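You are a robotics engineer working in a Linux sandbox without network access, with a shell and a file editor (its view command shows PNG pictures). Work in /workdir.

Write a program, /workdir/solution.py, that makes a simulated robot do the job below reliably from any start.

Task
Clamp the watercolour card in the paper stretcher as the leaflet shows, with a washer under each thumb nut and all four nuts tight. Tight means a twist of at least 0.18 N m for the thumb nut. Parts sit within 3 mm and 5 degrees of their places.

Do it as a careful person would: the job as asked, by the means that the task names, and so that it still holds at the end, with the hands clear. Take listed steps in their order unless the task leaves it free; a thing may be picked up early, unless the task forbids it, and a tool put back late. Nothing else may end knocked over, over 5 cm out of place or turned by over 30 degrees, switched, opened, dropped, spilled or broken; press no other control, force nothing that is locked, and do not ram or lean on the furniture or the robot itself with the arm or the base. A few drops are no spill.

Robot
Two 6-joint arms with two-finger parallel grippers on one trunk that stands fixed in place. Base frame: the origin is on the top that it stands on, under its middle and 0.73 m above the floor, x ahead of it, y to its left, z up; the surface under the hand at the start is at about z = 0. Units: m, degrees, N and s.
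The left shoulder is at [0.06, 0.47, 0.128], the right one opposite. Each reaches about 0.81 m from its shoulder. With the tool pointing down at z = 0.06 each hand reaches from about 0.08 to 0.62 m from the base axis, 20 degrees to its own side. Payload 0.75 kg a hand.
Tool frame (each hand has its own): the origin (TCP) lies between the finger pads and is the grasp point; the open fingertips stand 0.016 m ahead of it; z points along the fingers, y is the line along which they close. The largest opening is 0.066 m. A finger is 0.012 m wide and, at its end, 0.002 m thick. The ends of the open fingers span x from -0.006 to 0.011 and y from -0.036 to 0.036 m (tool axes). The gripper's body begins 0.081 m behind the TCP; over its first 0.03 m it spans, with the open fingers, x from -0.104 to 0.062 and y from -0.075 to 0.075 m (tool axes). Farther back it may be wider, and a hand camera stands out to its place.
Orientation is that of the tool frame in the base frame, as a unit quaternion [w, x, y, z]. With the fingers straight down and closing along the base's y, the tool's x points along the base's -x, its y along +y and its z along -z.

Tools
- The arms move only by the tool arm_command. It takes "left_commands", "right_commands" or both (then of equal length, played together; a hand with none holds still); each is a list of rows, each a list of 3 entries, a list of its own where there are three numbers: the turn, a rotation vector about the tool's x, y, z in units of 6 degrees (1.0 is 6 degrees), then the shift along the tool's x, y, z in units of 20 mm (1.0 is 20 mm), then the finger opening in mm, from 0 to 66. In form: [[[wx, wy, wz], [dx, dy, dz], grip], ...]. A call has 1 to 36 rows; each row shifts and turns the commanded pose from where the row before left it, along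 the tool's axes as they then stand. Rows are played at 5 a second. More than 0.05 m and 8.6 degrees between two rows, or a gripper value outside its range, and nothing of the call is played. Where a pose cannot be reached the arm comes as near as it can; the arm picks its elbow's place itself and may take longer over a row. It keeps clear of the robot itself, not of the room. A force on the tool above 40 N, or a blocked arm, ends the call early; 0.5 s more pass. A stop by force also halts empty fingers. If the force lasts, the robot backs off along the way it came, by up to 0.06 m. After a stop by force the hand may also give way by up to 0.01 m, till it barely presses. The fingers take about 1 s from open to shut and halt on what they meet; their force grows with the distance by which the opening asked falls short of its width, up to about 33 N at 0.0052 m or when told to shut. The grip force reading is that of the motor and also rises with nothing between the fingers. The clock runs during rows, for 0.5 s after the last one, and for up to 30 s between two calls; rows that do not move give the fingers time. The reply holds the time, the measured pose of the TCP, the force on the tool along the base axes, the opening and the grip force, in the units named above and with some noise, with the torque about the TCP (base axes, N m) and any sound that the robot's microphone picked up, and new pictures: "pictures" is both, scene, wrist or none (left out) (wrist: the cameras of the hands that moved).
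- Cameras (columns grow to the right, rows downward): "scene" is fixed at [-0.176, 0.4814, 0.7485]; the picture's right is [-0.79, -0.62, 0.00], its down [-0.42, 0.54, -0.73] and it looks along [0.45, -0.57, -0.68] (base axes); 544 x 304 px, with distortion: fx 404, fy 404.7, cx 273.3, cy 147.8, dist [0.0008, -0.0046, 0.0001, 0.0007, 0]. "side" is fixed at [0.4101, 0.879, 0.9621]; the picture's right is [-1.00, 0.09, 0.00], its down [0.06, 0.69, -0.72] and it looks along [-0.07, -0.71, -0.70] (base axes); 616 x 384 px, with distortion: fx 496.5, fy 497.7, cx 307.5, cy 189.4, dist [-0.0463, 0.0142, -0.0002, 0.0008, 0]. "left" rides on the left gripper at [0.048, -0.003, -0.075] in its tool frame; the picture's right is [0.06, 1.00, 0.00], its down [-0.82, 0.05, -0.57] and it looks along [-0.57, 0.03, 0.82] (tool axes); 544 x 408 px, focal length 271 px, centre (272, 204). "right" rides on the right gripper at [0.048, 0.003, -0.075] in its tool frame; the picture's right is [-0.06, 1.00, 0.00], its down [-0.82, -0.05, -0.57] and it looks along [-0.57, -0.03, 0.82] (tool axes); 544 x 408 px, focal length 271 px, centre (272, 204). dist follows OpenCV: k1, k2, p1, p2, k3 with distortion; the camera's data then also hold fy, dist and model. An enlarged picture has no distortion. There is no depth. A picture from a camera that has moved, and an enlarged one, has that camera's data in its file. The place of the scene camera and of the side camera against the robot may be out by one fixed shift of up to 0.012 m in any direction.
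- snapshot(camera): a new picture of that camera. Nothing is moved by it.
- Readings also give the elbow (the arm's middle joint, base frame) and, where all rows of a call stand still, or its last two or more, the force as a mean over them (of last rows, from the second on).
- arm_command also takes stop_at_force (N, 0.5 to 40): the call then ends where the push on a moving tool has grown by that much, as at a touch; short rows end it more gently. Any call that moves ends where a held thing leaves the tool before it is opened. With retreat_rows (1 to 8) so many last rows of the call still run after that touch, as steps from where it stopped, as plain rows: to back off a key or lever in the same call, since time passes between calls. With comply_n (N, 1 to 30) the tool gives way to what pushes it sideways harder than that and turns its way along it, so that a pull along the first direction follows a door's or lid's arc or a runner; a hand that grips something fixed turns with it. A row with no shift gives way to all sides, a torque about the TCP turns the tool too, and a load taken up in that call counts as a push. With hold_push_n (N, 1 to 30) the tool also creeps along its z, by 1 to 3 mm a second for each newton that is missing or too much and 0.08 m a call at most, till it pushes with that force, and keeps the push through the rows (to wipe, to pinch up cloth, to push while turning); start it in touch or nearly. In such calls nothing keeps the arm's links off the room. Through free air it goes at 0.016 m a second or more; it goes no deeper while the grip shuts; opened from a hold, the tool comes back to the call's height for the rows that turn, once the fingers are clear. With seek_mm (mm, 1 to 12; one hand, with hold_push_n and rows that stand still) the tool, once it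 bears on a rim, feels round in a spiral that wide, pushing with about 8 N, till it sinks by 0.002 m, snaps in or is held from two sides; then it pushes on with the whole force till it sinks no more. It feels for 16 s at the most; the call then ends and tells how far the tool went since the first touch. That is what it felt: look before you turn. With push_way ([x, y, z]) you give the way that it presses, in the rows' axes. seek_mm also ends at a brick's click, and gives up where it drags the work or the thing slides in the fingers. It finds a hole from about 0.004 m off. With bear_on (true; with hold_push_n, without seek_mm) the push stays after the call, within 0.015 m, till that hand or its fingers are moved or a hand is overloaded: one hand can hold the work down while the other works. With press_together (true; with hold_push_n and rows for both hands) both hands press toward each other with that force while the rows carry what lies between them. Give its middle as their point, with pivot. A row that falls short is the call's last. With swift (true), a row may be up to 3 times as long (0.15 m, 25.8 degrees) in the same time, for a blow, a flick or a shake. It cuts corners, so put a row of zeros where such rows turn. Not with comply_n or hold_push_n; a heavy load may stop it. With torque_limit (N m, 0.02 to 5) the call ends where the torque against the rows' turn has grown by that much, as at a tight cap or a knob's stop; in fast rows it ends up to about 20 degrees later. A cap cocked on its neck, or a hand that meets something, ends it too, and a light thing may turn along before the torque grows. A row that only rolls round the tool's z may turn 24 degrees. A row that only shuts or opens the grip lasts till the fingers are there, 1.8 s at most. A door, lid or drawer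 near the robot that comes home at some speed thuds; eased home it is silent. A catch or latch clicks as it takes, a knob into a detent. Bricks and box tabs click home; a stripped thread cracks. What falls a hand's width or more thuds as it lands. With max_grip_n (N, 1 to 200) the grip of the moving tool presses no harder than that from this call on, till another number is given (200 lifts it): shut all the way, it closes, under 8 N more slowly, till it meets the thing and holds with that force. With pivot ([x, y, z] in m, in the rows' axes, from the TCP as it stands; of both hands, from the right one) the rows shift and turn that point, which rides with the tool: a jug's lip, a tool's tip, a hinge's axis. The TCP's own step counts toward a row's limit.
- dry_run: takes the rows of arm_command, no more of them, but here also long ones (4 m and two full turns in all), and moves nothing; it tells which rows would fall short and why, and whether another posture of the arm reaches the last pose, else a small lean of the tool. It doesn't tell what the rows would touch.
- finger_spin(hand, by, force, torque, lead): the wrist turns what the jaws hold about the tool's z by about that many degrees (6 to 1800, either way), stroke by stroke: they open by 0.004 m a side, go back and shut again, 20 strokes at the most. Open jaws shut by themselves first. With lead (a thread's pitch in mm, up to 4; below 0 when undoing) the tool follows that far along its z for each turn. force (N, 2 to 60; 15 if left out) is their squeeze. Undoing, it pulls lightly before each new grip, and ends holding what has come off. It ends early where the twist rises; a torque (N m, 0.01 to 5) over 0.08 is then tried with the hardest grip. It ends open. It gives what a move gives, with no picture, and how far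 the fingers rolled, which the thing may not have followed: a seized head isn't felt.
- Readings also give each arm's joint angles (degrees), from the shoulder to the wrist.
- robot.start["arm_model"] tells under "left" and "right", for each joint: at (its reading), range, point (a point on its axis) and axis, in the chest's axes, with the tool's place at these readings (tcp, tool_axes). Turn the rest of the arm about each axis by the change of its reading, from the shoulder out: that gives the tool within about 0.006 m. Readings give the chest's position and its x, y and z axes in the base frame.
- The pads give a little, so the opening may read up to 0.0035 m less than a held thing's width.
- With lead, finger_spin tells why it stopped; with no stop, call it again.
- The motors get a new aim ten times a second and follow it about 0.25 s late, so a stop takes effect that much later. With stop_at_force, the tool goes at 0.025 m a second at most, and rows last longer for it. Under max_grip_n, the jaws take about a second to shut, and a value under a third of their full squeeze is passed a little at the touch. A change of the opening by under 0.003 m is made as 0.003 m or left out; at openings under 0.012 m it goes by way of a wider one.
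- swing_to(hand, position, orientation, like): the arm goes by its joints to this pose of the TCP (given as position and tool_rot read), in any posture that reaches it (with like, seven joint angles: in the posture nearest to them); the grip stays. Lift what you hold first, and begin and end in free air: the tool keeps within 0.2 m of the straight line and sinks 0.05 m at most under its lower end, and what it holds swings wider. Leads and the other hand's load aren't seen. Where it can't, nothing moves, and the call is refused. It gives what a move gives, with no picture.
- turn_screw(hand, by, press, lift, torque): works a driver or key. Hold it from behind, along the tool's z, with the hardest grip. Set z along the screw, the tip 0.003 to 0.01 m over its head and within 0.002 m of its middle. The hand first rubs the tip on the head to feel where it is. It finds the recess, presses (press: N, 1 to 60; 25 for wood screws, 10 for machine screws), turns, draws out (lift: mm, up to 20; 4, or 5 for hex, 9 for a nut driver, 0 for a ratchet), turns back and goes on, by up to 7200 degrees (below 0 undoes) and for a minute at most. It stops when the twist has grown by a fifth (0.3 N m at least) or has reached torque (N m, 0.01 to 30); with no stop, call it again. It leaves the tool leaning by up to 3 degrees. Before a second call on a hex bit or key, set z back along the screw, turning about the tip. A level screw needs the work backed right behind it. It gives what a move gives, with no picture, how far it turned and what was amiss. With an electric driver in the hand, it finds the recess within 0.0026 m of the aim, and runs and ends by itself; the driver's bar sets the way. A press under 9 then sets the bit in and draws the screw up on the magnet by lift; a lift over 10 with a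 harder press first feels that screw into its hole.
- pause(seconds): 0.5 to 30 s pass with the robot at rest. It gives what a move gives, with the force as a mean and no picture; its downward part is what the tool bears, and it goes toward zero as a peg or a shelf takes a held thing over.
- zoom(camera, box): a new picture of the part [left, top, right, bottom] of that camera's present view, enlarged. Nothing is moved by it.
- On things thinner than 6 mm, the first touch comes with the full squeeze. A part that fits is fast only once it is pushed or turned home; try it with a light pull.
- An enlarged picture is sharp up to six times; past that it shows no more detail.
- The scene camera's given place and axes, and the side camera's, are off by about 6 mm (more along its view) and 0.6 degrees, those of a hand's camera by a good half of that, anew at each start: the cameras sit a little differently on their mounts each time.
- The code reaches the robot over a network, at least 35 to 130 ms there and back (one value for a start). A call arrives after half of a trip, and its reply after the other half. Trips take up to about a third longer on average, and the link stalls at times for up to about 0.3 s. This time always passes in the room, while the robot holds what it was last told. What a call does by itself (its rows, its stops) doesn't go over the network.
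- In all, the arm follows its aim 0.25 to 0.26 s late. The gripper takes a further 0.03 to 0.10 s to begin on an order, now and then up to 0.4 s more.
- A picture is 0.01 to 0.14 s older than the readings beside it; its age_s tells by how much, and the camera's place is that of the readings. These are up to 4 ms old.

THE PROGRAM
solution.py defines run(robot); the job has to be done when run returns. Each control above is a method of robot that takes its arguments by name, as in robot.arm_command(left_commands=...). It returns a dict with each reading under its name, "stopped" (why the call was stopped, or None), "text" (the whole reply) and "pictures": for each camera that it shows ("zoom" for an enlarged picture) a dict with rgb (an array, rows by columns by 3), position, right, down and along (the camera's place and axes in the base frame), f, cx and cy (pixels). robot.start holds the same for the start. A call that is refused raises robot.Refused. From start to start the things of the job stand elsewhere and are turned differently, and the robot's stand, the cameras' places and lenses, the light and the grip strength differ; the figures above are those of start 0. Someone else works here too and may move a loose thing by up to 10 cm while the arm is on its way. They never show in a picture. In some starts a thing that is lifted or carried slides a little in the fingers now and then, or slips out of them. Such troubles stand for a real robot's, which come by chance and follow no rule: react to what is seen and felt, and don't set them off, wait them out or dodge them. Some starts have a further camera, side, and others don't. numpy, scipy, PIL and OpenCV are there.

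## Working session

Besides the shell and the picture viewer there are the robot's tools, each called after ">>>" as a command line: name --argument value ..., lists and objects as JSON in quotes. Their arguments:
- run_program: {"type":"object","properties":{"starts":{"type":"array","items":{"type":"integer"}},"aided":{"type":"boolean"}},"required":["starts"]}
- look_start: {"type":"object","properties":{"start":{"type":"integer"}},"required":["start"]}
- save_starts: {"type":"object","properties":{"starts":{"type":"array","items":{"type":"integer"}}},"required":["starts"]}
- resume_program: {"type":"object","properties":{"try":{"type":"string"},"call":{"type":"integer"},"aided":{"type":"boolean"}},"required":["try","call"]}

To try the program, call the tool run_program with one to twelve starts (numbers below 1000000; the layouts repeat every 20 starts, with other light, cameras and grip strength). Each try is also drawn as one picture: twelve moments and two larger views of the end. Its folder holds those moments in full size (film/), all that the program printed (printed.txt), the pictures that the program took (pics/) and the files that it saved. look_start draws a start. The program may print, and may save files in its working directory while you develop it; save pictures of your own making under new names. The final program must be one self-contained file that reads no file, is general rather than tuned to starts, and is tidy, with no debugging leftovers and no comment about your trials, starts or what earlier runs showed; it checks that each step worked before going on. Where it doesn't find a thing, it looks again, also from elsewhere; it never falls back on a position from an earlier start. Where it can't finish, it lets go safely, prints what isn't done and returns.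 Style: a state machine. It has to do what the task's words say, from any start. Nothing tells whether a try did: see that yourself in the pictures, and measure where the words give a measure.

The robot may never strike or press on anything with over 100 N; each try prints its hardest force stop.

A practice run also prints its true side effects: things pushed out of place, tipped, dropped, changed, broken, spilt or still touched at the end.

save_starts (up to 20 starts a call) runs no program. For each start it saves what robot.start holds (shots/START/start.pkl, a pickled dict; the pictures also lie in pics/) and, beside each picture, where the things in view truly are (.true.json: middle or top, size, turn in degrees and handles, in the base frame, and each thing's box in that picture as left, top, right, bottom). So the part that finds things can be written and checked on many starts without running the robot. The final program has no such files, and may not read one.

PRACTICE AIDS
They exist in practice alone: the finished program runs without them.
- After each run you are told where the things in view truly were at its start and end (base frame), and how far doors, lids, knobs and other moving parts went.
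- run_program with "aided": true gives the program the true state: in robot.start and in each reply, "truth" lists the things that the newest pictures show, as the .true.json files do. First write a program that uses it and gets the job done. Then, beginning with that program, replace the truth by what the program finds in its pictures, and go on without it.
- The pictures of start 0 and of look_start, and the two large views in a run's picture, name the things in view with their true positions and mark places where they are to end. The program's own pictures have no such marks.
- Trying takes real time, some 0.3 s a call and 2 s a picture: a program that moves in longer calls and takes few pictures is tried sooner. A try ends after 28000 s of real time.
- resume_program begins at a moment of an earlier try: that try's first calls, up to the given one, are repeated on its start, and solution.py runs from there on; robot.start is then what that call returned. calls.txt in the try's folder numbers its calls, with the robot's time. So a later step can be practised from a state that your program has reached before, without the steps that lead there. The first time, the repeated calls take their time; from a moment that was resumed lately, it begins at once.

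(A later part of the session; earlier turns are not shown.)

```bash
cd /workdir; cat dev/src/75_plan.py dev/src/80_hands.py
```

```text
# ---------------------------------------------------------------- choosing arms and grips

def way_out(tool):
    """The steepest way up that runs along the pads; straight back if they lie nearly level."""
    roll = tool[..., 2:3, 1]
    return np.where(np.abs(roll) < 0.65, (UP - roll * tool[..., :3, 1]) / np.sqrt(1.0001 - roll ** 2), -tool[..., :3, 2])


def tidied(kind, place):
    """A measured pose without the slight lean that is only noise; round parts get a level y axis."""
    axis = place[:3, 2] * (np.sign(place[2, 2]) if kind is WASHER else 1)
    level = {WASHER: 14, NUT: 7}.get(kind, 2.5)
    for upright in (UP, -UP):
        axis = upright if angle_between(axis, upright) < level else axis
    if not kind.radius:
        return pose(place[:3, 3], swing(place[:3, 2], axis) @ place[:3, :3])
    return pose(place[:3, 3], about(UP, heading(axis)) @ about(LEFT, angle_between(axis, UP)))


def cheapest(options, default=None):
    return min(options, key=lambda option: option[0], default=default)


class Move:
    """One arm takes a part in one grip and brings it to a goal: a seat, a place to rest, or the other hand."""

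    def __init__(self, cost, arm, grip, twin, goal, seat=None, aloft=False):
        self.cost, self.arm, self.grip, self.twin = cost, arm, grip, twin
        self.goal, self.seat, self.aloft = goal, seat, aloft


class Planner:
    """Finds the least awkward way to get a part to a free seat, or to a place on the way there."""

    RELAY = 20

    def __init__(self, cell):
        self.cell = cell

    def hold(self, arm, kind, place, grip, solids, limit=np.inf, rise=HOVER, lowest=-0.6):
        """The cost and the twin of the best pose in which an arm has a part at a place; inf if none beats the limit."""
        tools = place @ kind.twins @ inverse(grip.place)
        best = (np.inf, None)
        if tools[:, 2, 2].min() > lowest:
            return best
        above = tools.copy()
        above[:, :3, 3] += rise * way_out(tools)
        costs = np.array([1, 0.5]) @ arm.strain(np.r_[tools, above]).reshape(2, -1)
        costs += np.where(tools[:, 2, 2] > lowest, np.inf, 6 * np.arccos(-0.9999 * tools[:, 2, 2]) + 20 * abs(tools[:, 2, 1]))
        points, pads = hand_cloud(round(grip.width + FINGER_ROOM, 3))
        for index in np.argsort(costs):
            if costs[index] >= min(limit, best[0] - 2):
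                break
            hand, way = apply(tools[index], points), way_out(tools[index])
            if clearance(solids, hand + 0.002 * (kind is WASHER) * way, pads) > 0.0002:
                tight = ramp(clearance(solids, hand + 0.007 * way, pads), 0.005, 0)
                best = cheapest([best, (costs[index] + 12 * tight, kind.twins[index])])
        return best

    def seat_goals(self, kind):
        """Where a part is let go at each free seat."""
        return [(0, shifted(self.cell.base @ kind.seats[seat], kind.drop * UP), seat) for seat in self.cell.free_seats(kind)]

    def carry(self, part, goals, grips, limit=np.inf):
        """The best move to one of the goals, which are given as (cost, place, seat); or None."""
        kind, solids, best = part.kind, self.cell.solids(part), None
        giver = self.cell.holder(part)
        around = {"solids": solids + giver.solids(), "lowest": 0.5} if giver else {"solids": solids}
        for grip, arm in product(grips, self.cell.arms):
            if arm is not giver and goals and grip.cost + goals[0][0] < limit:
                taking, twin = self.hold(arm, kind, part.place, grip, limit=limit - grip.cost - goals[0][0], **around)
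                for cost, goal, seat in goals:
                    cost += grip.cost + taking + self.cell.whim()
                    if cost < limit:
                        cost += self.hold(arm, kind, goal, grip, solids, limit - cost)[0]
                    if cost < limit:
                        best, limit = Move(cost, arm, grip, twin, goal, seat), cost
        return best

    def seating_grips(self, part, arm, grips):
        """Those of the grips in which an arm can seat a part, as (cost, arm, grip), the best first."""
        solids, goals = self.cell.solids(part), self.seat_goals(part.kind)
        options = [(grip.cost + min(self.hold(arm, part.kind, goal, grip, solids)[0] for _, goal, _ in goals), arm, grip)
                   for grip in grips]
        return sorted((option for option in options if option[0] < np.inf), key=lambda option: option[0])

    def rests(self, part, stances, onward):
        """The best free and flat places to lay a part in some stance, for one of (cost, arm, grip) to follow."""
        cell, kind, solids, spots, goals = self.cell, part.kind, self.cell.solids(part), [], []
        for x, y, (level, cost) in product(np.arange(-0.225, 0.12, 0.03), np.arange(-0.3, 0.36, 0.02),
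                                           ((BOARD_TOP, 0), (0, 3), (BASE_TOP, 15))):
            spot = apply(cell.base, (x, y, level - BASE_TOP))
            if clearance(solids, spot[None] + 0.03 * UP) > 0.024 and clearance(cell.fixed, spot[None] - 0.002 * UP) < 0:
                spots.append((cost + 20 * np.linalg.norm(spot - part.place[:3, 3]), spot))
        for (cost, spot), stance in product(sorted(spots, key=lambda option: option[0]), stances):
            axes, cost = cell.base[:3, :3] @ stance, cost + self.RELAY
            place = pose(spot - (kind.cloud @ axes.T)[:, 2].min() * UP, axes)
            worst = further = goals[15][0] - cost if len(goals) > 15 else np.inf
            for extra, arm, grip in onward:
                if extra < further:
                    further = min(further, extra + self.hold(arm, kind, place, grip, solids, further - extra)[0])
            outline = (kind.cloud * (1 + 0.005 / kind.size)) @ axes.T * (1, 1, 0) + spot
            if (further < worst and clearance(solids, outline + 0.005 * UP) > 0.003
                    and all(clearance(cell.fixed, point[None]) < 0 for point in outline[::6] - 0.002 * UP)):
                goals.append((cost + further, shifted(place, 0.0015 * UP), None))
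                goals.sort(key=lambda goal: goal[0])
        return goals[:24]

    def meeting(self, part):
        """A move that holds a bar out in the air, so that the other hand can take it by another face."""
        cell, kind, pairs = self.cell, part.kind, []
        points, pads = hand_cloud(round(BAR_WIDTH + FINGER_ROOM, 3))
        for giver in cell.arms:
            takes = [(grip.cost, grip, *self.hold(giver, kind, part.place, grip, cell.solids(part))) for grip in kind.grips]
            takes = sorted((take for take in takes if take[2] < np.inf), key=lambda take: take[0] + take[2])
            puts = self.seating_grips(part, cell.other(giver), kind.grips)
            for (own, first, taking, twin), (putting, _, second), other in product(takes[:40], puts[:40], kind.twins):
                tools = inverse(first.place), other @ inverse(second.place)
                if clearance(hand_solids(tools[0]), apply(tools[1], points), pads) > 0.012:
                    pairs.append((own + taking + putting, giver, first, twin, tools))
        best = None
        for cost, giver, grip, twin, tools in sorted(pairs, key=lambda pair: pair[0])[:20]:
            for y, yaw, roll in product((-0.05, 0, 0.05), range(0, 360, 45), range(0, 360, 45)):
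                place = pose((cell.base[0, 3] - 0.03, y, 0.18), about(UP, yaw) @ about(AHEAD, roll))
                hands = [(arm, place @ tool) for arm, tool in zip((giver, cell.other(giver)), tools)]
                if all(tool[2, 2] < 0.1 and tool[1, 2] * arm.chain.side < 0.1 for arm, tool in hands):
                    total = cost + sum(arm.strain(tool) for arm, tool in hands)
                    if total < (best.cost if best else np.inf):
                        best = Move(total, giver, grip, twin, place, aloft=True)
        return best

    def relay(self, part, stances, onward, limit=np.inf):
        """A move to a place of rest. A nut may be let go a little askew, and then tips into its stance."""
        goals = self.rests(part, stances, onward)
        move = self.carry(part, goals, part.kind.grips, limit)
        if move or part.kind is not NUT or limit < np.inf:
            return move
        askew = [(cost, shifted(place @ pose(axes=axes), 0.002 * UP), None)
                 for cost, place, _ in goals[:8] for axes in tipped([(18, 8)])]
        return self.carry(part, askew, part.kind.grips)

    def plan(self, part):
        """The next move of a bar, washer or nut. A nut can only be seated when held nearly along its axis."""
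        kind = part.kind
        seating = [grip for grip in kind.grips if grip.place[2, 2] < (-0.97 if kind is NUT else -0.5)]
        move = self.carry(part, self.seat_goals(kind), seating)
        if self.cell.holder(part) or (move and move.cost < self.RELAY + 20):
            return move
        onward = [option for arm in self.cell.arms for option in self.seating_grips(part, arm, seating[:40])[:3]]
        if part.place[2, 2] > -0.5:
            stances = [np.eye(3)] if kind.radius else [np.eye(3), about(UP, 90)]
            move = self.relay(part, stances, onward, move.cost - 5 if move else np.inf) or move
        if move or kind is WASHER:
            return move
        if kind is not NUT:
            return self.meeting(part)
        onward = [(0, arm, grip) for arm, grip in product(self.cell.arms, kind.grips)
                  if abs(angle_between(grip.place[:3, 2], -UP) - 45) < 1 and grip.cost < 8]
        return self.relay(part, [about(UP, yaw) @ about(LEFT, 90) for yaw in range(0, 360, 45)], onward)


# ---------------------------------------------------------------- taking and placing

class StudSearch:
    """A cloud of the ways in which the aim at the studs may be off; each dab that fails thins it out."""

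    def __init__(self, mouths):
        self.steps = np.random.default_rng(0).normal(size=(400, 6)) * (0, 0, np.radians(0.3), 0.0009, 0.0009, 0)
        self.steps[0] = 0
        self.spots = (self.steps[:, None, 3:] + np.cross(self.steps[:, None, :3], mouths))[..., :2]
        self.weights = np.ones(len(self.steps))
        self.tried = False

    def chances(self, offsets):
        return 0.05 + 0.85 * ramp(np.linalg.norm(self.spots - offsets, axis=2), 0.0016, 0.0005)

    def learn(self, offsets, entered):
        chances = self.chances(offsets)
        self.weights *= np.where(entered, chances, 1 - chances).prod(1)
        self.tried = True

    def aim(self):
        return self.steps[np.argmax([self.weights @ self.chances(spot).prod(1) for spot in self.spots]) * self.tried]


class Handler:
    """The moves of a hand with a bar, a washer or a nut."""

    TIPS = np.array([TIP * UP])
    DABS = 9

    def __init__(self, cell, lookout, planner):
        self.cell, self.lookout, self.planner = cell, lookout, planner

    def take(self, part, move):
        """Takes a part from where it lies, or from the other hand."""
        cell, arm, grip = self.cell, move.arm, move.grip
        giver = cell.holder(part)

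        def grasp(back=0.0):
            tool = part.place @ move.twin @ inverse(grip.place)
            return shifted(tool, back * way_out(tool))

        arm.opening = grip.width + FINGER_ROOM
        cell.travel(arm, arm.reach(grasp(HOVER)), look=True, rest=2)
        self.lookout.confirm(arm, part)
        arm.glide(grasp(0.012), look=True)
        arm.settle(grasp(0.012), self.TIPS, 0.0015, 0.003)
        self.lookout.confirm(arm, part)
        arm.glide(grasp(), free=False, look=True)
        arm.settle(grasp(), self.TIPS, 0.002, 0.0012, tries=4)
        say('   at grasp', mm(difference(arm.tool, grasp())), arm.force)
        self.lookout.confirm(arm, part)
        held = inverse(arm.tool) @ part.place @ move.twin
        arm.set_fingers(0.0)
        say('   shut gap %.1f' % (1000 * arm.gap))
        if not -0.004 < arm.gap - grip.width < 0.003:
            raise Trouble(f"the fingers missed the {part.kind.name}")
        if giver:
            self.release(giver)
        arm.part, arm.grip, arm.width = part, pose(held[:3, 3] * (1, 0, 1), grip.place[:3, :3]), grip.width
        over_base = cell.on_base(part) and not giver
        arm.glide(shifted(arm.tool, (HOVER + 0.015 * over_base) * way_out(arm.tool)), look=True, rest=2)
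        self.lookout.check_grip(arm)
        say(true(arm, 'lifted'))

    def bring(self, arm, goal, rise):
        """Takes the held part to some height over a place. Returns the twin that suits the arm there."""
        kind = arm.part.kind
        _, twin = self.planner.hold(arm, kind, goal, Grip(arm.grip, arm.width), self.cell.fixed[:1], rise=rise)
        if twin is None:
            raise Trouble(f"the {kind.name} cannot be put there as it is held")
        self.cell.travel(arm, arm.reach(shifted(goal @ twin, rise * UP) @ inverse(arm.grip)), look=True, rest=2)
        return twin

    def lower(self, arm, place, free=False):
        """Moves the held part to a place. Returns where its mouths are then."""
        arm.glide(place @ inverse(arm.grip), stride=0.005, free=free, look=True)
        self.lookout.check_grip(arm, keep=free)
        say('   lower', mm(difference(arm.part.place, place)), arm.force, true(arm, place=arm.part.place))
        return apply(arm.part.place, arm.part.kind.mouths)

    def find_studs(self, arm, goal):
        """Dabs the held part down from a goal, where its mouths are level with the studs' tips, till it goes on."""
        kind = arm.part.kind
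        tips = apply(goal, kind.mouths)
        search = StudSearch(tips - goal[:3, 3])
        for attempt in range(self.DABS):
            aim = moved(goal, search.aim())
            say('   dab', attempt, mm(search.aim()))
            if attempt:
                self.lower(arm, shifted(aim, 0.006 * UP), free=True)
            over = shifted(aim, 0.003 * UP) @ inverse(arm.grip)
            arm.glide(over, stride=0.005, look=True)
            arm.settle(over, apply(arm.grip, kind.mouths), 0.0005, 0.0012)
            say('   over', mm(difference(arm.tool, over)), arm.force)
            for depth, least in ((0.0035, 0.001), (0.0065, 0.0035)):
                offsets = self.lower(arm, shifted(aim, -depth * UP)) - tips
                if offsets[:, 2].max() > -least:
                    search.learn(offsets[:, :2], offsets[:, 2] < -least - 0.001)
                    break
            else:
                return aim
        raise Trouble(f"the {kind.name} does not go onto its stud")

    def thread_on(self, arm, seat):
        """Lowers the held part over its studs, as far as it slides. A short bar is eased into its laps."""
        cell, kind = self.cell, arm.part.kind
        home = kind.seats[seat]
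        rise = STUD_HEIGHT - apply(home, kind.mouths)[0, 2]
        twin = self.bring(arm, cell.base @ home, rise + 0.012)
        self.lookout.check_grip(arm)
        self.lookout.track_base([arm.view()])
        goal = shifted(self.find_studs(arm, shifted(cell.base @ home @ twin, rise * UP)), (kind.drop - rise) * UP)
        with suppress(Trouble):
            if kind is SHORT_BAR:
                self.ease_in(arm, goal)
            else:
                self.lower(arm, goal)
        if arm.part:
            self.release(arm)

    def ease_in(self, arm, goal):
        """Lowers a short bar past the long bars' steps, leaning outward and then to either end."""
        outward = unit((goal[:3, 3] - self.cell.base[:3, 3]) * (1, 1, 0))
        floor = apply(goal, SHORT_BAR.mouths)[0, 2]
        for along, out in ((0, 0.0015), (0.002, 0.002), (-0.002, 0.002), (0, 0.0035), (0.0035, 0.003), (-0.0035, 0.003)):
            aim = shifted(goal, along * goal[:3, 0] + out * outward)
            self.lower(arm, shifted(aim, (BAR_THICK / 2 + 0.003) * UP))
            if self.lower(arm, aim)[:, 2].max() < floor + 0.004:
                return

    def put_down(self, arm, goal):
        twin = self.bring(arm, goal, HOVER)
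        with suppress(Trouble):
            self.lookout.check_grip(arm)
        for rise in (0.008, 0.0):
            tool = shifted(goal @ twin, rise * UP) @ inverse(arm.grip)
            arm.glide(tool, free=rise > 0, look=True)
            arm.settle(tool, self.TIPS, 0.003, 0.002, tries=2)
        say(true(arm, 'put down'))
        self.release(arm)

    def lay_aside(self, arm):
        """Lays the held part on a free spot, on the face that is turned away from the hand."""
        if arm.tool[2, 3] < 0.1:
            arm.glide(shifted(arm.tool, HOVER * UP), rest=0)
        back = -arm.grip[2, :3]
        face = np.sign(back) * (np.abs(back) == np.abs(back).max())
        stances = [about(UP, yaw) @ swing(face, UP) for yaw in range(0, 360, 90)]
        goals = self.planner.rests(arm.part, stances, [(0, arm, Grip(arm.grip, arm.width))])
        if not goals:
            raise Trouble(f"there is no room to lay the {arm.part.kind.name} down")
        self.put_down(arm, goals[0][1])

    def let_down(self, arm):
        """Lowers the held part where it is till it touches, and lets go of it."""
        height = apply(arm.tool @ arm.grip, arm.part.kind.cloud)[:, 2].min()
        with suppress(Trouble):
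            arm.glide(shifted(arm.tool, -height * UP), free=False, stop_at_force=8)
        if arm.part:
            self.release(arm)

    def release(self, arm):
        arm.part.place, arm.part = arm.tool @ arm.grip, None
        arm.set_fingers(arm.width + FINGER_ROOM)
        arm.glide(shifted(arm.tool, HOVER * way_out(arm.tool)), rest=0)

    def withdraw(self, arm):
        """Lifts an empty hand out of the things, once its fingers are free of them."""
        if arm.tool[2, 3] < 0.11:
            if arm.opening == 0 and arm.gap > 0.002:
                arm.set_fingers(arm.gap + FINGER_ROOM)
            arm.glide(shifted(arm.tool, HOVER * way_out(arm.tool)), rest=0)
```

```bash
cd /workdir; cat dev/src/82_card.py dev/src/85_nuts.py dev/src/90_job.py
```

```text
# ---------------------------------------------------------------- the card

class CardGrip:
    """A pinch on one of the card's short edges, and the hand's poses on the way into it and out of it.

    The hand is too bulky to lie level, so the lower finger first scoops the edge up till the card
    slopes as the hand does. The card is laid down the other way round: far edge first.
    """

    OPENING = 0.03
    BITE = 0.016
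    STEEP = 46
    SLOPE = 18

    def __init__(self, end, offset, skew, side):
        self.edge = pose(axes=about(UP, end)) @ pose((offset, -CARD_HALF[1], -CARD_THICK / 2))
        self.axes = about(UP, skew) @ np.array([-side * AHEAD, side * UP, LEFT]).T
        self.side = side
        self.place = inverse(self.tool(np.eye(4), 0, (0, self.BITE, 0), CARD_THICK))
        self.cost = 200 * abs(offset) + 0.1 * abs(skew)

    def tool(self, card, pitch, tip, opening=OPENING):
        """The hand pitched down against the card, with its lower fingertip at a point counted from the edge."""
        return (card @ self.edge @ pose(tip, about(AHEAD, -pitch) @ self.axes)
                @ pose((-TIP_MIDDLE, self.side * opening / 2, -TIP)))

    def tilted(self, card, slope, span):
        """The card with the held edge raised about a line that far from it."""
        hinge = card @ self.edge @ pose(span * LEFT)
        return hinge @ pose(axes=about(AHEAD, -slope)) @ inverse(hinge) @ card

    def bearing(self, card, slope, span, pitch):
        """The hand pitched so far from level, with the tilted card's edge on its lower pad."""
        return self.tool(self.tilted(card, slope, span), pitch - slope, about(AHEAD, slope - pitch) @ (self.BITE * LEFT))

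    def way_in(self, card):
        return [self.tool(card, self.STEEP, (0, inward, height))
                for inward, height in ((-0.007, 0.03), (-0.007, -0.012), (0.011, -0.012))]

    def scoop(self, card):
        return [self.bearing(card, slope, 0.165, pitch)
                for slope, pitch in ((0, self.STEEP), (8, 36), (self.SLOPE - 1, self.SLOPE))]

    def way_out(self, card):
        span = 2 * CARD_HALF[1]
        return [self.bearing(card, self.SLOPE, span, self.SLOPE), self.bearing(card, 10, span, 38),
                self.tool(card, 58, (0, 0.005, 0.004)), self.tool(card, 58, (0, -0.012, 0.004)),
                self.tool(card, 58, (0, -0.014, 0.04))]


class CardHandler:
    """Takes the card off its rails, lays it on the base and nudges it home."""

    SPREAD = 0.05
    CREEP = 0.002

    def __init__(self, cell, lookout):
        self.cell, self.lookout = cell, lookout

    def strain(self, arm, tools, solids):
        """How awkward some poses of the open hand are; inf if it cannot take them all."""
        strain = arm.strain(np.array(tools)).max()
        points, pads = hand_cloud(CardGrip.OPENING)
        room = min(clearance(solids, apply(tool, points), pads) for tool in tools) if strain < np.inf else 0
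        return strain + 12 * ramp(room, 0.005, 0) if room > 0 else np.inf

    def plan(self, card):
        cell, best = self.cell, None
        solids = cell.solids(card)
        for arm, *shape in product(cell.arms, (0, 180), np.arange(-0.05, 0.051, 0.01), range(-40, 41, 10), (1, -1)):
            grip = CardGrip(*shape)
            cost = grip.cost + self.strain(arm, grip.way_in(card.place) + grip.scoop(card.place), solids)
            for twin in CARD.twins if cost < np.inf else ():
                goal = cell.base @ CARD.seats[0] @ twin
                total = cost + self.strain(arm, grip.way_out(goal), solids) + cell.whim()
                if total < (best.cost if best else np.inf):
                    best = Move(total, arm, grip, np.eye(4), goal, 0)
        return best

    def take(self, card, move):
        cell, arm, grip = self.cell, move.arm, move.grip
        arm.opening = grip.OPENING
        cell.travel(arm, arm.reach(grip.way_in(card.place)[0]), look=True, rest=2)
        self.lookout.confirm(arm, card)
        above, before, under = grip.way_in(card.place)
        tips = np.array([TIP * UP])
        arm.settle(above, tips, 0.002)
        arm.glide(before, look=True)
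        arm.settle(before, tips, 0.002, 0.0015, tries=3)
        say('   before', mm(difference(arm.tool, before)), arm.force)
        self.lookout.confirm(arm, card)
        arm.glide(under, stride=0.006, look=True)
        say('   under', mm(difference(arm.tool, under)), arm.force)
        arm.glide(*grip.scoop(card.place), stride=0.008, look=True)
        say('   scooped', mm(difference(arm.tool, grip.scoop(card.place)[-1])), arm.force)
        arm.set_fingers(0.0, look=True)
        say('   shut gap %.1f' % (1000 * arm.gap))
        if arm.gap > 0.005:
            raise Trouble("the fingers missed the card")
        arm.part, arm.grip, arm.width = card, grip.place, CARD_THICK
        arm.glide(shifted(arm.tool, 0.06 * UP), look=True)

    def lay(self, move, measure=True):
        cell, arm, grip = self.cell, move.arm, move.grip
        sloping = grip.tilted(move.goal, grip.SLOPE, 2 * CARD_HALF[1])
        sloping = shifted(sloping, -self.CREEP * (move.goal @ grip.edge)[:3, 1])
        cell.travel(arm, arm.reach(shifted(sloping, 0.05 * UP) @ inverse(arm.grip)), look=True)
        if measure:
            self.lookout.measure_card(arm)
        card, over = arm.part, shifted(sloping, 0.008 * UP) @ inverse(arm.grip)
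        arm.glide(shifted(over, 0.03 * UP), look=True)
        arm.settle(shifted(over, 0.03 * UP), apply(arm.grip, CARD.cloud), 0.0015, 0.004)
        arm.glide(over, look=True)
        arm.settle(over, apply(arm.grip, CARD.cloud), 0.001, 0.003)
        say('   over', mm(difference(arm.tool, over)), arm.force)
        arm.glide(shifted(over, -0.006 * UP), stride=0.004, free=False, look=True)
        say('   down', mm(difference(arm.tool, shifted(over, -0.006 * UP))), arm.force)
        slid = inverse(move.goal) @ sloping @ inverse(arm.grip) @ grip.place @ inverse(sloping) @ move.goal
        slid = slid[:3, 3] - self.CREEP * grip.edge[:3, 1]
        arm.part, card.place = None, move.goal
        arm.set_fingers(grip.OPENING, look=True)
        for tool in grip.way_out(move.goal @ pose(slid * (1, 1, 0))):
            arm.glide(tool, stride=0.008, free=False, look=True)
            say('   out', mm(difference(arm.tool, tool)), arm.force)

    def nudge(self, card):
        """Lays the open fingertips on the card and drags it to the middle of the recess."""
        cell, tips = self.cell, np.array([(0, side * self.SPREAD / 2, TIP) for side in (-1, 1)])
        goal = cell.seat_place(card, 0)
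        touches = [pose(card.place[:3, 3] + CARD_THICK / 2 * UP, leaning(yaw)) @ pose((-TIP_MIDDLE, 0, -TIP))
                   for yaw in range(0, 360, 30)]
        _, arm, touch = cheapest((arm.strain(touch), arm, touch) for arm in cell.arms for touch in touches)
        arm.opening = self.SPREAD
        cell.travel(arm, arm.reach(shifted(touch, HOVER * UP)))
        arm.glide(shifted(touch, 0.004 * UP), look=True)
        arm.settle(shifted(touch, 0.004 * UP), tips, 0.003)
        arm.glide(shifted(touch, -0.005 * UP), stride=0.004, free=False, look=True)
        shift = goal[:3, 3] - card.place[:3, 3]
        home = moved(arm.tool, np.r_[0, 0, difference(goal, card.place)[2], shift[:2], -0.004])
        say('   touch', mm(difference(arm.tool, touch)), arm.force)
        arm.glide(home, stride=0.003, free=False, look=True)
        arm.settle(home, tips, 0.0008, 0.01, tries=4)
        say('   dragged', mm(difference(arm.tool, home)), arm.force)
        arm.glide(shifted(arm.tool, HOVER * UP), rest=0)
        card.place = goal


# ---------------------------------------------------------------- turning the nuts

class Tightener:
    """Turns a nut down its stud with the last joint, stroke by stroke, and measures the twist at the end.

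    That joint's axis passes close to one edge of the pads, where they squeeze a nut out. So the
    hand is centred by sight for each stroke. For the last pull the nut is taken in mid-pad, and
    by the flats on which the last stroke had it.
    """

    OPENING = 0.037
    DEPTH = 0.011
    STROKE = 290
    STROKES = 18
    SQUEEZE = 18
    SNUG = 0.12
    AIM = 0.28
    ENOUGH = 0.235

    def __init__(self, cell, lookout):
        self.cell, self.lookout = cell, lookout

    def around(self, nut, axes, offset=0.0):
        """The tool's pose with these axes that has the nut between the fingers."""
        return pose(nut.place[:3, 3], axes) @ pose((-offset, 0, -self.DEPTH))

    def stance(self, nut):
        """The arm that stands best over a nut, and its tool's pose there; far out it has to lean."""
        options = []
        for arm, lean in product(self.cell.arms, range(16)):
            tool = self.around(nut, leaning(heading(nut.place[:3, 3] - arm.chain.shoulder), -lean))
            options.append((arm.strain(np.array([tool, tool @ pose(-HOVER * UP)])).max() + 2 * lean, arm, tool))
        cost, arm, tool = cheapest(options)
        say('   stance', arm.name, 'cost %.0f lean %.0f' % (cost, angle_between(tool[:3, 2], -UP)))
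        if cost == np.inf:
            raise Trouble("neither hand can turn a thumb nut")
        return arm, tool

    def centre(self, arm, nut, axis, offset, play):
        """Looks where the nut is, and brings the open hand round it."""
        self.lookout.follow_nut(arm, nut)
        tool = self.around(nut, swing(arm.tool[:3, 2], axis) @ arm.tool[:3, :3], offset)
        arm.settle(tool, np.array([self.DEPTH * UP]), play, 2 * play)
        say('      centred', 1000 * apply(inverse(arm.tool), nut.place[:3, 3]), arm.force, arm.robot.n)

    def regrip(self, arm, nut, axis, back, offset, squeeze):
        """Turns the open hand back and shuts it on the nut. Returns the joint's own friction."""
        if not arm.anchored:
            arm.anchor()
        self.centre(arm, nut, axis, 0.0, 0.003)
        if arm.roll(-back, 23.9, rest=2, look=True):
            raise Trouble("the fingers caught on a thumb nut")
        friction = abs(arm.torque[2])
        self.centre(arm, nut, axis, offset, 0.0011)
        arm.relax(-0.002 * UP)
        arm.set_fingers(0.0, squeeze)
        if abs(arm.gap - 2 * NUT_RADIUS) > 0.004:
            raise Trouble("the fingers missed a thumb nut")
        return friction

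    def pull(self, arm, friction):
        """Turns on in short steps till the twist is reached, or the pads slip. Returns the twist."""
        start, twists = arm.tool[:3, 3], [0.0]
        for step in range(20):
            stopped = arm.roll(4, 4, rest=3)
            twists.append(arm.torque[2] - friction)
            twist, slip = sorted(twists)[-2], np.linalg.norm(arm.tool[:3, 3] - start)
            if stopped or twist > self.AIM or slip > 0.0035 or (step > 10 and twist < self.SNUG):
                break
        say('   pull', np.array(twists), 'friction %.2f' % friction, 1000 * (arm.tool[:3, 3] - start), 'gap %.1f' % (1000 * arm.gap), true(arm, part=Part(NUT, None), place=arm.tool))
        return twist

    def tighten(self, nut):
        arm, tool = self.stance(nut)
        arm.opening = self.OPENING
        self.cell.travel(arm, arm.reach(tool @ pose(-HOVER * UP)), look=True, rest=2)
        self.lookout.follow_nut(arm, nut)
        arm.glide(self.around(nut, tool[:3, :3]), look=True, rest=2)
        frictions, snug = [], False
        for _ in range(self.STROKES):
            roll = np.degrees(arm.joints[5])
            if snug:
                self.regrip(arm, nut, tool[:3, 2], 180 * (roll > 30), TIP_MIDDLE, FULL_SQUEEZE)
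                twist = self.pull(arm, np.median(frictions))
                nut.tight, snug = twist > self.ENOUGH, twist > self.SNUG
            else:
                frictions.append(self.regrip(arm, nut, tool[:3, 2], roll + self.STROKE / 2, 0.0013, self.SQUEEZE))
                snug = bool(arm.roll(self.STROKE, 12, torque_limit=self.SNUG))
                say('   stroke', (arm.reply['stopped'] or '')[:60], 'gap %.1f' % (1000 * arm.gap), arm.force, '%.2f %.2f' % (arm.torque[2], frictions[-1]), true(arm, part=nut, place=arm.tool))
            nut.turned = True
            arm.set_fingers(self.OPENING, look=True)
            if nut.tight:
                arm.glide(arm.tool @ pose(-HOVER * UP), rest=0)
                return
        raise Trouble("a thumb nut does not get tight")


# ---------------------------------------------------------------- the job

class Job:
    """The state machine. Each state is a method that returns the next one; trouble leads to recover."""

    STEPS = 400
    SETBACKS = 30
    SETBACKS_PER_PART = 8
    SURVEYS = 6

    def __init__(self, robot):
        self.robot = robot
        self.cell = Cell(robot)
        self.lookout = Lookout(self.cell)
        self.planner = Planner(self.cell)
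        self.hands = Handler(self.cell, self.lookout, self.planner)
        self.cards = CardHandler(self.cell, self.lookout)
        self.tightener = Tightener(self.cell, self.lookout)
        self.views, self.calibrated = [], []
        self.part = self.move = self.trouble = None
        self.setbacks = self.surveys = 0

    def run(self, state):
        for _ in range(self.STEPS):
            say(enter(self, state))
            try:
                state = state()
            except (Trouble, self.robot.Refused) as trouble:
                say('TROUBLE', trouble)
                self.trouble, self.setbacks = trouble, self.setbacks + 1
                state = self.recover if self.setbacks < self.SETBACKS else None
            if state is None:
                break
        self.finish()

    def locate(self):
        """Finds the stretcher's base; after a failure, the hands look from elsewhere as well."""
        cell, pictures = self.cell, self.robot.start["pictures"]
        views = [View(pictures[name], white_gains(pictures[name]["rgb"])) for name in ("scene", "side") if name in pictures]
        for arm in cell.arms:
            if self.setbacks:
                spot = np.r_[cell.chance.uniform((0.25, -0.15), (0.45, 0.1)), 0]
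                joints = cell.viewpoint(arm, spot[None], 0.4)
                cell.travel(arm, arm.joints if joints is None else joints, look=True)
            views.append(arm.view())
        base = find_base(views)
        if base is None:
            raise Trouble("the stretcher's base was not found")
        cell.room = surroundings(base, [arm.chain.shoulder for arm in cell.arms])
        cell.place_base(base)
        return self.calibrate

    def calibrate(self):
        for arm in self.cell.arms:
            if arm not in self.calibrated:
                self.views += [arm.view(shot) for shot in self.cell.calibrate(arm)]
                say('   calibrated', arm.name, np.array([arm.calibration.miss(s) for s in arm.sightings]))
                self.calibrated.append(arm)
        return self.survey

    def survey(self):
        self.surveys += 1
        self.lookout.survey(self.views)
        self.views = []
        return self.choose

    def choose(self):
        """Picks the next part in the leaflet's order; one that is already on the base comes first."""
        cell = self.cell
        for kind in KINDS:
            if self.lookout.missing(kind):
                self.trouble = f"a {kind.name} was not found"
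                return self.survey if self.surveys < self.SURVEYS else None
            waiting = [part for part in cell.parts if part.kind is kind and not part.done]
            if waiting:
                self.part = min(waiting, key=lambda part: (not cell.on_base(part), part.setbacks, abs(part.place[1, 3])))
                cell.restless = 8 * max(0, self.part.setbacks - 1)
                if self.part.setbacks > self.SETBACKS_PER_PART:
                    return None
                return self.inspect if self.part.seat is None else self.verify
        return None

    def nearer_arm(self):
        return self.cell.left if self.part.place[1, 3] > 0 else self.cell.right

    def inspect(self):
        self.lookout.inspect(self.nearer_arm(), self.part)
        self.part.seat = self.cell.seat_under(self.part)
        return self.plan if self.part.seat is None else self.verify

    def plan(self):
        self.move = (self.cards if self.part.kind is CARD else self.planner).plan(self.part)
        if self.move is None:
            raise Trouble(f"neither hand can get at the {self.part.kind.name}")
        say('   move', self.move.arm.name, 'cost %.0f' % self.move.cost, 'seat', self.move.seat, 'pitch %.0f' % angle_between(self.move.grip.place[:3, 2], -UP), self.move.grip.place[:3, 3] * 1000, self.move.goal[:3, 3] * 1000)
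        return self.take

    def take(self):
        (self.cards if self.part.kind is CARD else self.hands).take(self.part, self.move)
        return self.seat if self.move.seat is not None else self.hold_out if self.move.aloft else self.put_down

    def hold_out(self):
        self.hands.bring(self.move.arm, self.move.goal, 0.0)
        self.lookout.check_grip(self.move.arm)
        return self.plan

    def put_down(self):
        self.hands.put_down(self.move.arm, self.move.goal)
        self.part.setbacks += 0.5
        return self.inspect

    def seat(self):
        if self.part.kind is CARD:
            self.cards.lay(self.move)
        else:
            self.hands.thread_on(self.move.arm, self.move.seat)
        self.part.seat = self.move.seat
        return self.verify

    def verify(self):
        """Looks whether the part is home. A nut that is on its thread keeps its seat in any case."""
        part, loose = self.part, self.part.kind is NUT and not self.part.tight
        miss = self.lookout.seat_miss(self.nearer_arm(), part)
        if miss is not None and part.kind is CARD:
            if np.abs(miss[:, :2]).max() > 0.0024 or np.linalg.norm(miss.mean(0)) > 0.002:
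                return self.nudge
        elif miss is None or miss[:, 2].max() > SEATED + loose * THREAD_LENGTH:
            part.seat, part.tight = part.seat if part.turned else None, False
            raise Trouble(f"the {part.kind.name} is not " + ("at its place" if miss is None else "all the way down"))
        part.done = not loose
        return self.tighten if loose else self.choose

    def nudge(self):
        self.part.setbacks += 1
        self.cards.nudge(self.part)
        return self.choose

    def tighten(self):
        self.tightener.tighten(self.part)
        return self.verify

    def recover(self):
        """Frees the hands, then goes on from the last sound state."""
        if self.part:
            self.part.setbacks += 1
        for arm in self.cell.arms:
            self.free(arm)
        if len(self.calibrated) == len(self.cell.arms):
            return self.relocate if self.part and self.cell.on_base(self.part) else self.choose
        self.cell.restless = 8 * self.setbacks
        return None if self.setbacks > self.SURVEYS else self.calibrate if self.calibrated else self.locate

    def relocate(self):
        self.lookout.refind_base(self.nearer_arm())
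        return self.choose

    def free(self, arm):
        """Lays down what a hand still holds, and lifts the hand."""
        if not arm.anchored:
            arm.anchor()
        if arm.part and arm.gap < arm.width - 0.004:
            arm.lose()
        if not arm.part:
            return self.hands.withdraw(arm)
        try:
            self.cards.lay(self.move, measure=False) if arm.part.kind is CARD else self.hands.lay_aside(arm)
        except Trouble:
            self.hands.let_down(arm) if arm.part else self.hands.withdraw(arm)

    def finish(self):
        """Takes the hands clear, and tells what is left undone."""
        for step, arm in product((self.free, self.cell.park), self.cell.arms):
            with suppress(Trouble, self.robot.Refused):
                step(arm)
        undone = {kind.name: len(kind.seats) - sum(part.done for part in self.cell.parts if part.kind is kind) for kind in KINDS}
        if any(undone.values()):
            print("Not done:", ", ".join(f"{count} x {name}" for name, count in undone.items() if count), f"({self.trouble})")
        else:
            print("The card is clamped, and all four thumb nuts are tight.")


def run(robot):
    job = Job(robot)
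    job.run(job.locate)
```

```bash
cd /workdir; cat dev/xjob.py dev/x11.py dev/dbg.py dev/xlib.py dev/build.py dev/off.py dev/ed.py
```

```text
import sys; sys.path.insert(0,'/workdir/dev')
from dbg import *
import truth,os,glob,traceback
NAME={'card':'watercolour card','long bar':'long clamp bar','short bar':'short clamp bar','washer':'washer','thumb nut':'thumb nut'}
G={}
def dump(job):
    cell=job.cell;n=cell.robot.n
    d=dict(base=cell.base,base0=G['base0'],fixed=cell.fixed,room=cell.room,start=G['start'],n=n,surveys=job.surveys,
      parts=[(p.kind.name,{k:v for k,v in vars(p).items() if k!='kind'}) for p in cell.parts],
      arms={a.name:dict(errors=a.calibration.errors,cov=a.calibration.covariance,part=cell.parts.index(a.part) if a.part else None,
         **{k:getattr(a,k) for k in('opening','command','anchored','bias','way','sightings','grip','width','joints')}) for a in cell.arms})
    d['start']=os.path.abspath('log.pkl') if G['path'] is None else G['path']
    pickle.dump(d,open(f'ck_{n:03d}_{cell.robot.t:.1f}.pkl','wb'))
def restore(robot):
    K=truth.start_number();path=sorted(glob.glob(f'/workdir/runs/*_start{K}/ck_*_{robot.start["time_s"]:.1f}.pkl'))[-1];say('resumed',path)
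    d=pickle.load(open(path,'rb'));now=robot.start;G['path']=d['start'];G['base0']=d['base0']
    robot.start=G['start']=pickle.load(open(d['start'],'rb'))[2];job=Job(robot);cell=job.cell;robot.n=d['n'];job.calibrated=list(cell.arms)
    cell.base=d['base'];cell.fixed=d['fixed'];cell.room=d.get('room',d['fixed']);job.surveys=d['surveys']
    for n,v in d['parts']:
        p=Part([k for k in KINDS if k.name==n][0],v['place']);vars(p).update(v);cell.parts.append(p)
    for a in cell.arms:
        s=dict(d['arms'][a.name]);a.calibration.errors=s.pop('errors');a.calibration.covariance=s.pop('cov');i=s.pop('part')
        a.note(now);vars(a).update(s);a.part=None if i is None else cell.parts[i]
    return job
def true(arm,tag='',part=None,place=None):
    part=part or arm.part;place=arm.tool@arm.grip if place is None else place
    W=G['base0']@inverse(pose([0.36,truth.yb(truth.start_number()),BASE_TOP]))
    T=[t for t in arm.reply.get('truth') or [] if t['name']==NAME[part.kind.name]]
    if not T: return f'   {tag} #{arm.robot.n}'
    q=apply(inverse(W),place[:3,3]);t=min(T,key=lambda t:np.linalg.norm(q-t['centre']))
    yaw='' if part.kind.radius else 'dyaw %.1f'%wrap(heading(W[:3,:3].T@place[:3,0])-t['yaw'],90)
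    return f"   {tag} TRUE err {(1000*(q-t['centre'])).round(1)} {yaw} tilt {angle_between(place[:3,2],UP):.0f}/{t['tilt']} {t['centre']} #{arm.robot.n}"
def enter(job,state):
    watchdog()
    if job.cell.base is not None and 'base0' not in G: G['base0']=job.cell.base
    if state==job.choose or state==job.tighten: dump(job)
    p=job.part
    return f"[{job.robot.n} t={job.robot.t:.0f} r={time.time()-G['t0']:.0f} c={time.process_time():.0f}] {state.__name__.upper()} "+(f"{p.kind.name} {(p.place[:3,3]*1000).round()}" if p and state.__name__ in('inspect',) else '')
def run(robot):
    robot=Log(robot);G['t0']=time.time();G['path']=None;G['start']=robot.start
    try:
        if robot.start['time_s']>0: job=restore(robot);job.run(job.choose)
        else: job=Job(robot);job.run(job.locate)
        say('END',[(p.kind.name,p.done) for p in job.cell.parts if not p.done],job.setbacks)
    except Exception: say(traceback.format_exc());raise
# after the job: pull each nut once more to see at what twist it gives (start 0 only)
_finish=Job.finish
def finish(self):
    if truth.start_number()==0 and all(p.done for p in self.cell.parts):
        t=self.tightener
        for nut in [p for p in self.cell.parts if p.kind is NUT]:
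            try:
                arm,tool=t.stance(nut);arm.opening=t.OPENING
                self.cell.travel(arm,arm.reach(tool@pose(-HOVER*UP)),look=True,rest=2);self.lookout.follow_nut(arm,nut)
                arm.glide(t.around(nut,tool[:3,:3]),look=True,rest=2)
                for k in range(3):
                    t.regrip(arm,nut,tool[:3,2],20,TIP_MIDDLE,200)
                    if arm.gap<.0242: break
                    arm.set_fingers(t.OPENING,look=True)
                for k in range(3):
                    arm.roll(3,4,rest=3,look=True);say('   RECHECK %.2f gap %.1f'%(arm.torque[2],1000*arm.gap),[x['yaw'] for x in arm.reply['truth'] if x['name']=='thumb nut' and np.linalg.norm(np.array(x['centre'])-nut.place[:3,3])<.03])
                arm.set_fingers(t.OPENING);arm.glide(arm.tool@pose(-HOVER*UP),rest=0)
            except Trouble as e: say('recheck trouble',e)
    _finish(self)
Job.finish=finish
LIMIT[0]=4500
"""dev helpers used inside experiments"""
import pickle,sys,time,numpy as np,cv2
np.set_printoptions(precision=2,suppress=True,linewidth=220)
T0=time.time();LIMIT=[2700]
def watchdog():
    if time.time()-T0>LIMIT[0]: say('WATCHDOG');raise RuntimeError('watchdog')
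class Log:
    """logs calls without the rgb arrays (they are in pics/)"""
    def __init__(s,robot,name='log.pkl'):
        s.r=robot;s.start=robot.start;s.Refused=robot.Refused;s.n=0;s.t=robot.start['time_s']
        s.f=open(name,'wb');pickle.dump(('start',{},dict(robot.start)),s.f);s.f.flush()
    def __getattr__(s,name):
        fn=getattr(s.r,name)
        def call(**k):
            watchdog();out=fn(**k);s.n+=1;s.t=out.get('time_s',s.t)
            o=dict(out)
            if o.get('pictures'): o['pictures']={c:{**{a:b for a,b in p.items() if a!='rgb'},'png':cv2.imencode('.png',np.asarray(p['rgb']),[cv2.IMWRITE_PNG_COMPRESSION,1])[1]} for c,p in o['pictures'].items()}
            pickle.dump((name,k,o),s.f);s.f.flush()
            return out
        return call
_f=None
def say(*a):
    global _f
    if _f is None:_f=open('out.txt','w')
    print(*a,file=_f,flush=True)
def mm(d): return np.r_[np.degrees(d[:3]),1000*d[3:]]
def extra(o): return [l for l in o['text'].split('\n') if not l.startswith(('left_','right_','chest','time_s')) and 'joints allow' not in l]
import sys; sys.path.insert(0,'/workdir/dev')
from dbg import *
import truth,os,traceback
NAME={'card':'watercolour card','long bar':'long clamp bar','short bar':'short clamp bar','washer':'washer','thumb nut':'thumb nut'}
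def dump(cell,tag,**more):
    d=dict(base=cell.base,start=START[0],n=cell.robot.n,more=more,
      parts=[(p.kind.name,{k:v for k,v in vars(p).items() if k!='kind'}) for p in cell.parts],
      arms={a.name:dict(errors=a.calibration.errors,cov=a.calibration.covariance,part=cell.parts.index(a.part) if a.part else None,
         **{k:getattr(a,k) for k in('opening','command','anchored','bias','way','sightings','grip','width','joints')}) for a in cell.arms})
    pickle.dump(d,open(f'ck_{tag}.pkl','wb'));say('CHECKPOINT',tag,'call',cell.robot.n)
START=[None]
def restore(robot,path):
    d=pickle.load(open(path,'rb'));now=robot.start;robot.start=START[0]=d['start'];cell=Cell(robot);robot.n=d['n']
    cell.base=d['base'];cell.fixed=surroundings(cell.base)
    for n,v in d['parts']:
        p=Part([k for k in KINDS if k.name==n][0],v['place']);vars(p).update(v);cell.parts.append(p)
    for a in cell.arms:
        s=dict(d['arms'][a.name]);a.calibration.errors=s.pop('errors');a.calibration.covariance=s.pop('cov');i=s.pop('part')
        a.note(now);vars(a).update(s);a.part=None if i is None else cell.parts[i]
    return cell,d['more']
def prepare(robot):
    cell=Cell(robot);st=START[0]=robot.start
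    fixed=[View(st['pictures'][c],white_gains(st['pictures'][c]['rgb'])) for c in('scene','side') if c in st['pictures']]
    cell.base=find_base(fixed+[a.view() for a in cell.arms]);cell.fixed=surroundings(cell.base)
    views=[]
    for a in cell.arms:
        shots=cell.calibrate(a);say(a.name,shots is not None,max(a.calibration.miss(s) for s in a.sightings))
        views+=[a.view(s) for s in shots or []]
    Lookout(cell).survey(views);dump(cell,'survey')
    return cell
def report(cell,arm,kind,place,tag=''):
    W=cell.base@inverse(pose([0.36,truth.yb(truth.start_number()),BASE_TOP]))
    T=[t for t in arm.reply.get('truth') or [] if t['name']==NAME[kind.name]]
    if not T: return say('   TRUE',tag,'unseen')
    q=apply(inverse(W),place[:3,3]);t=min(T,key=lambda t:np.linalg.norm(q-t['centre']))
    say('   TRUE',tag,kind.name,'est-true',1000*(q-t['centre']),'yaw %.1f/%.1f'%(wrap(heading(W[:3,:3].T@place[:3,0]),180),wrap(t['yaw'],180)),'tilt %.1f/%s'%(angle_between(place[:3,2],UP),t['tilt']),t['centre'],'call',cell.robot.n)
"""build.py [extra.py ...] [--lib|--final]: dev/src/*.py (+ extras) -> dev/S.py and solution.py"""
import glob,sys
src=''.join(open(f).read() for f in sorted(glob.glob('/workdir/dev/src/*.py')))
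src=src.rstrip('\n')+'\n'
open('/workdir/dev/S.py','w').write(src+'\ndef say(*a): pass\ndef true(*a,**k): return ""\ndef mm(d): return np.r_[np.degrees(d[:3]),1000*d[3:]]\n')
if '--final' in sys.argv:
    out=''.join(l for l in src.splitlines(True) if not l.strip().startswith('say('))
    compile(out,'solution.py','exec');open('/workdir/solution.py','w').write(out)
elif '--lib' not in sys.argv:
    open('/workdir/solution.py','w').write(src+''.join('\n\n'+open(f).read() for f in sys.argv[1:]))
"""offline helpers: rebuild shots from a run folder"""
import sys,pickle,time,glob; sys.path.insert(0,'/workdir/dev')
from S import *; import S; from rd import load,folder; from viz import *; from mont import mont; from dbg import mm; import truth
np.set_printoptions(precision=2,suppress=True,linewidth=220)
class Fake:
    def __init__(s,start): s.start=start
def with_rgb(run,i,o):
    d=folder(run)
    for c,p in (o.get('pictures') or {}).items():
        if 'png' in p: p['rgb']=cv2.imdecode(p['png'],1)
        if 'rgb' not in p: p['rgb']=cv2.imread(f'{d}/pics/{i:03d}_{c}.png')[...,::-1].copy()
    return o
def shot_of(arm,run,L,i):
    arm.note(with_rgb(run,i,L[i][2]));return arm.shot()
def cell_from(d):
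    cell=Cell(Fake(d['start']));cell.base=d['base'];cell.fixed=surroundings(cell.base,[a.chain.shoulder for a in cell.arms])
    for a in cell.arms:a.calibration.errors=d['cal'][a.name]
    return cell
def save(ims,cols,w=None): mont(ims,cols,'/workdir/dev/m.png',w)
def cell_ck(run,tag='survey'):
    d=pickle.load(open(folder(run)+f'/ck_{tag}.pkl','rb'));cell=Cell(Fake(d['start']));cell.base=d['base'];cell.fixed=surroundings(cell.base,[a.chain.shoulder for a in cell.arms])
    for a in cell.arms:a.calibration.errors=d['arms'][a.name]['errors'];a.calibration.covariance=d['arms'][a.name]['cov'];a.sightings=d['arms'][a.name]['sightings']
    for n,v in d['parts']:
        p=Part([k for k in KINDS if k.name==n][0],v['place']);vars(p).update(v);cell.parts.append(p)
    return cell
def view_at(cell,run,L,i):
    o=L[i][2];c=[c for c in (o.get('pictures') or {}) if c in('left','right')]
    if not c: return None,None
    a=getattr(cell,c[0]);return a,a.view(shot_of(a,run,L,i))
def ortho(view,base,z,x0,x1,y0,y1,res):
    xs=np.arange(x1,x0,-res);ys=np.arange(y1,y0,-res)
    P=apply(base,np.stack([*np.meshgrid(xs,ys,indexing='ij'),np.full((len(xs),len(ys)),z-BASE_TOP)],-1))
    px=view.project(P);im=np.ascontiguousarray(np.clip(view.sample(view.image,px),0,255)[...,::-1].astype(np.uint8))*view.shows(px)[...,None].astype(np.uint8)
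    for v in np.arange(np.ceil(x0/.05)*.05,x1,.05): cv2.line(im,(0,int((x1-v)/res)),(8,int((x1-v)/res)),(0,0,255),1);cv2.putText(im,'%.0f'%(v*1000),(10,int((x1-v)/res)+4),0,.35,(0,0,255),1)
    for v in np.arange(np.ceil(y0/.05)*.05,y1,.05): cv2.line(im,(int((y1-v)/res),0),(int((y1-v)/res),8),(0,0,255),1);cv2.putText(im,'%.0f'%(v*1000),(int((y1-v)/res)-10,20),0,.35,(0,0,255),1)
    return im
def job_at(run,n):
    """cell from the checkpoint of a job run at call n; L indexed by absolute call number"""
    d=pickle.load(open(sorted(glob.glob(folder(run)+f'/ck_{n:03d}_*.pkl'))[0],'rb'))
    cell=Cell(Fake(pickle.load(open(d['start'],'rb'))[2]));cell.base=d['base'];cell.fixed=d['fixed'];cell.room=d.get('room',d['fixed'])
    for a in cell.arms:
        s=dict(d['arms'][a.name]);a.calibration.errors=s.pop('errors');a.calibration.covariance=s.pop('cov');s.pop('part');vars(a).update(s)
    for k,v in d['parts']:
        p=Part([x for x in KINDS if x.name==k][0],v['place']);vars(p).update(v);cell.parts.append(p)
    return cell
def sub(path, old, new):
    path='/workdir/dev/src/'+path if not path.startswith('/') else path
    s=open(path).read()
    assert s.count(old)==1,(path,old,s.count(old))
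    open(path,'w').write(s.replace(old,new))
def cut(path, start, end, new):
    """replace from start marker up to (not including) end marker (None = end of file)"""
    path='/workdir/dev/src/'+path if not path.startswith('/') else path
    s=open(path).read()
    assert s.count(start)==1,(path,start,s.count(start))
    i=s.index(start);j=len(s) if end is None else s.index(end,i+1)
    open(path,'w').write(s[:i]+new+s[j:])
```

```bash
cd /workdir; ls runs | tail -12; grep -n "TROUBLE\|stance" runs/025_start9/out.txt runs/025_start4/out.txt runs/025_start1/out.txt | cut -c1-150
```

```text
021_start6
022_start6
023_start6
024_start6
025_start0
025_start1
025_start11
025_start12
025_start13
025_start15
025_start4
025_start9
runs/025_start9/out.txt:132:TROUBLE the right arm was stopped on its way
runs/025_start9/out.txt:203:TROUBLE the long bar does not go onto its stud
runs/025_start9/out.txt:351:TROUBLE the short bar does not go onto its stud
runs/025_start9/out.txt:410:TROUBLE the short bar is not all the way down
runs/025_start9/out.txt:463:TROUBLE the short bar is not all the way down
runs/025_start9/out.txt:516:TROUBLE the short bar is not all the way down
runs/025_start9/out.txt:575:TROUBLE the short bar is not all the way down
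runs/025_start9/out.txt:838:   stance left cost 0 lean 0
runs/025_start9/out.txt:894:TROUBLE there is no free way for the right arm
runs/025_start9/out.txt:924:   stance left cost 24 lean 7
runs/025_start9/out.txt:945:TROUBLE the fingers missed a thumb nut
runs/025_start9/out.txt:947:TROUBLE the left arm was stopped: stopped in row 2 (left hand): the arm was blocked (hand on something outside); the comma
runs/025_start9/out.txt:949:TROUBLE the left arm cannot reach that far
runs/025_start9/out.txt:951:TROUBLE the left arm cannot reach that far
runs/025_start9/out.txt:953:TROUBLE the left arm cannot reach that far
runs/025_start9/out.txt:955:TROUBLE the left arm cannot reach that far
runs/025_start9/out.txt:957:TROUBLE the left arm cannot reach that far
runs/025_start9/out.txt:959:TROUBLE the left arm cannot reach that far
runs/025_start9/out.txt:961:TROUBLE the left arm cannot reach that far
runs/025_start9/out.txt:963:TROUBLE the left arm cannot reach that far
runs/025_start9/out.txt:965:TROUBLE the left arm cannot reach that far
runs/025_start9/out.txt:967:TROUBLE the left arm cannot reach that far
runs/025_start9/out.txt:969:TROUBLE the left arm cannot reach that far
runs/025_start9/out.txt:971:TROUBLE the left arm cannot reach that far
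runs/025_start9/out.txt:973:TROUBLE the left arm cannot reach that far
runs/025_start9/out.txt:975:TROUBLE the left arm cannot reach that far
runs/025_start9/out.txt:977:TROUBLE the left arm cannot reach that far
runs/025_start9/out.txt:979:TROUBLE the left arm cannot reach that far
runs/025_start9/out.txt:981:TROUBLE the left arm cannot reach that far
runs/025_start9/out.txt:983:TROUBLE the left arm cannot reach that far
runs/025_start9/out.txt:985:TROUBLE the left arm cannot reach that far
runs/025_start9/out.txt:987:TROUBLE the left arm cannot reach that far
runs/025_start4/out.txt:130:TROUBLE the long bar does not go onto its stud
runs/025_start4/out.txt:202:TROUBLE the long bar does not go onto its stud
runs/025_start4/out.txt:213:TROUBLE the long bar has been moved
runs/025_start4/out.txt:283:TROUBLE the long bar does not go onto its stud
runs/025_start4/out.txt:292:TROUBLE neither hand can get at the long bar
runs/025_start4/out.txt:325:TROUBLE neither hand can get at the long bar
runs/025_start4/out.txt:331:TROUBLE neither hand can get at the long bar
runs/025_start4/out.txt:337:TROUBLE neither hand can get at the long bar
runs/025_start4/out.txt:343:TROUBLE neither hand can get at the long bar
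runs/025_start4/out.txt:349:TROUBLE neither hand can get at the long bar
runs/025_start4/out.txt:355:TROUBLE neither hand can get at the long bar
runs/025_start1/out.txt:32:TROUBLE the card has been moved
runs/025_start1/out.txt:43:TROUBLE the card has been moved
runs/025_start1/out.txt:54:TROUBLE the card has been moved
runs/025_start1/out.txt:206:TROUBLE the right arm was stopped: stopped in row 4 (right hand): the held thing left the tool; the commanded pose is now 
```

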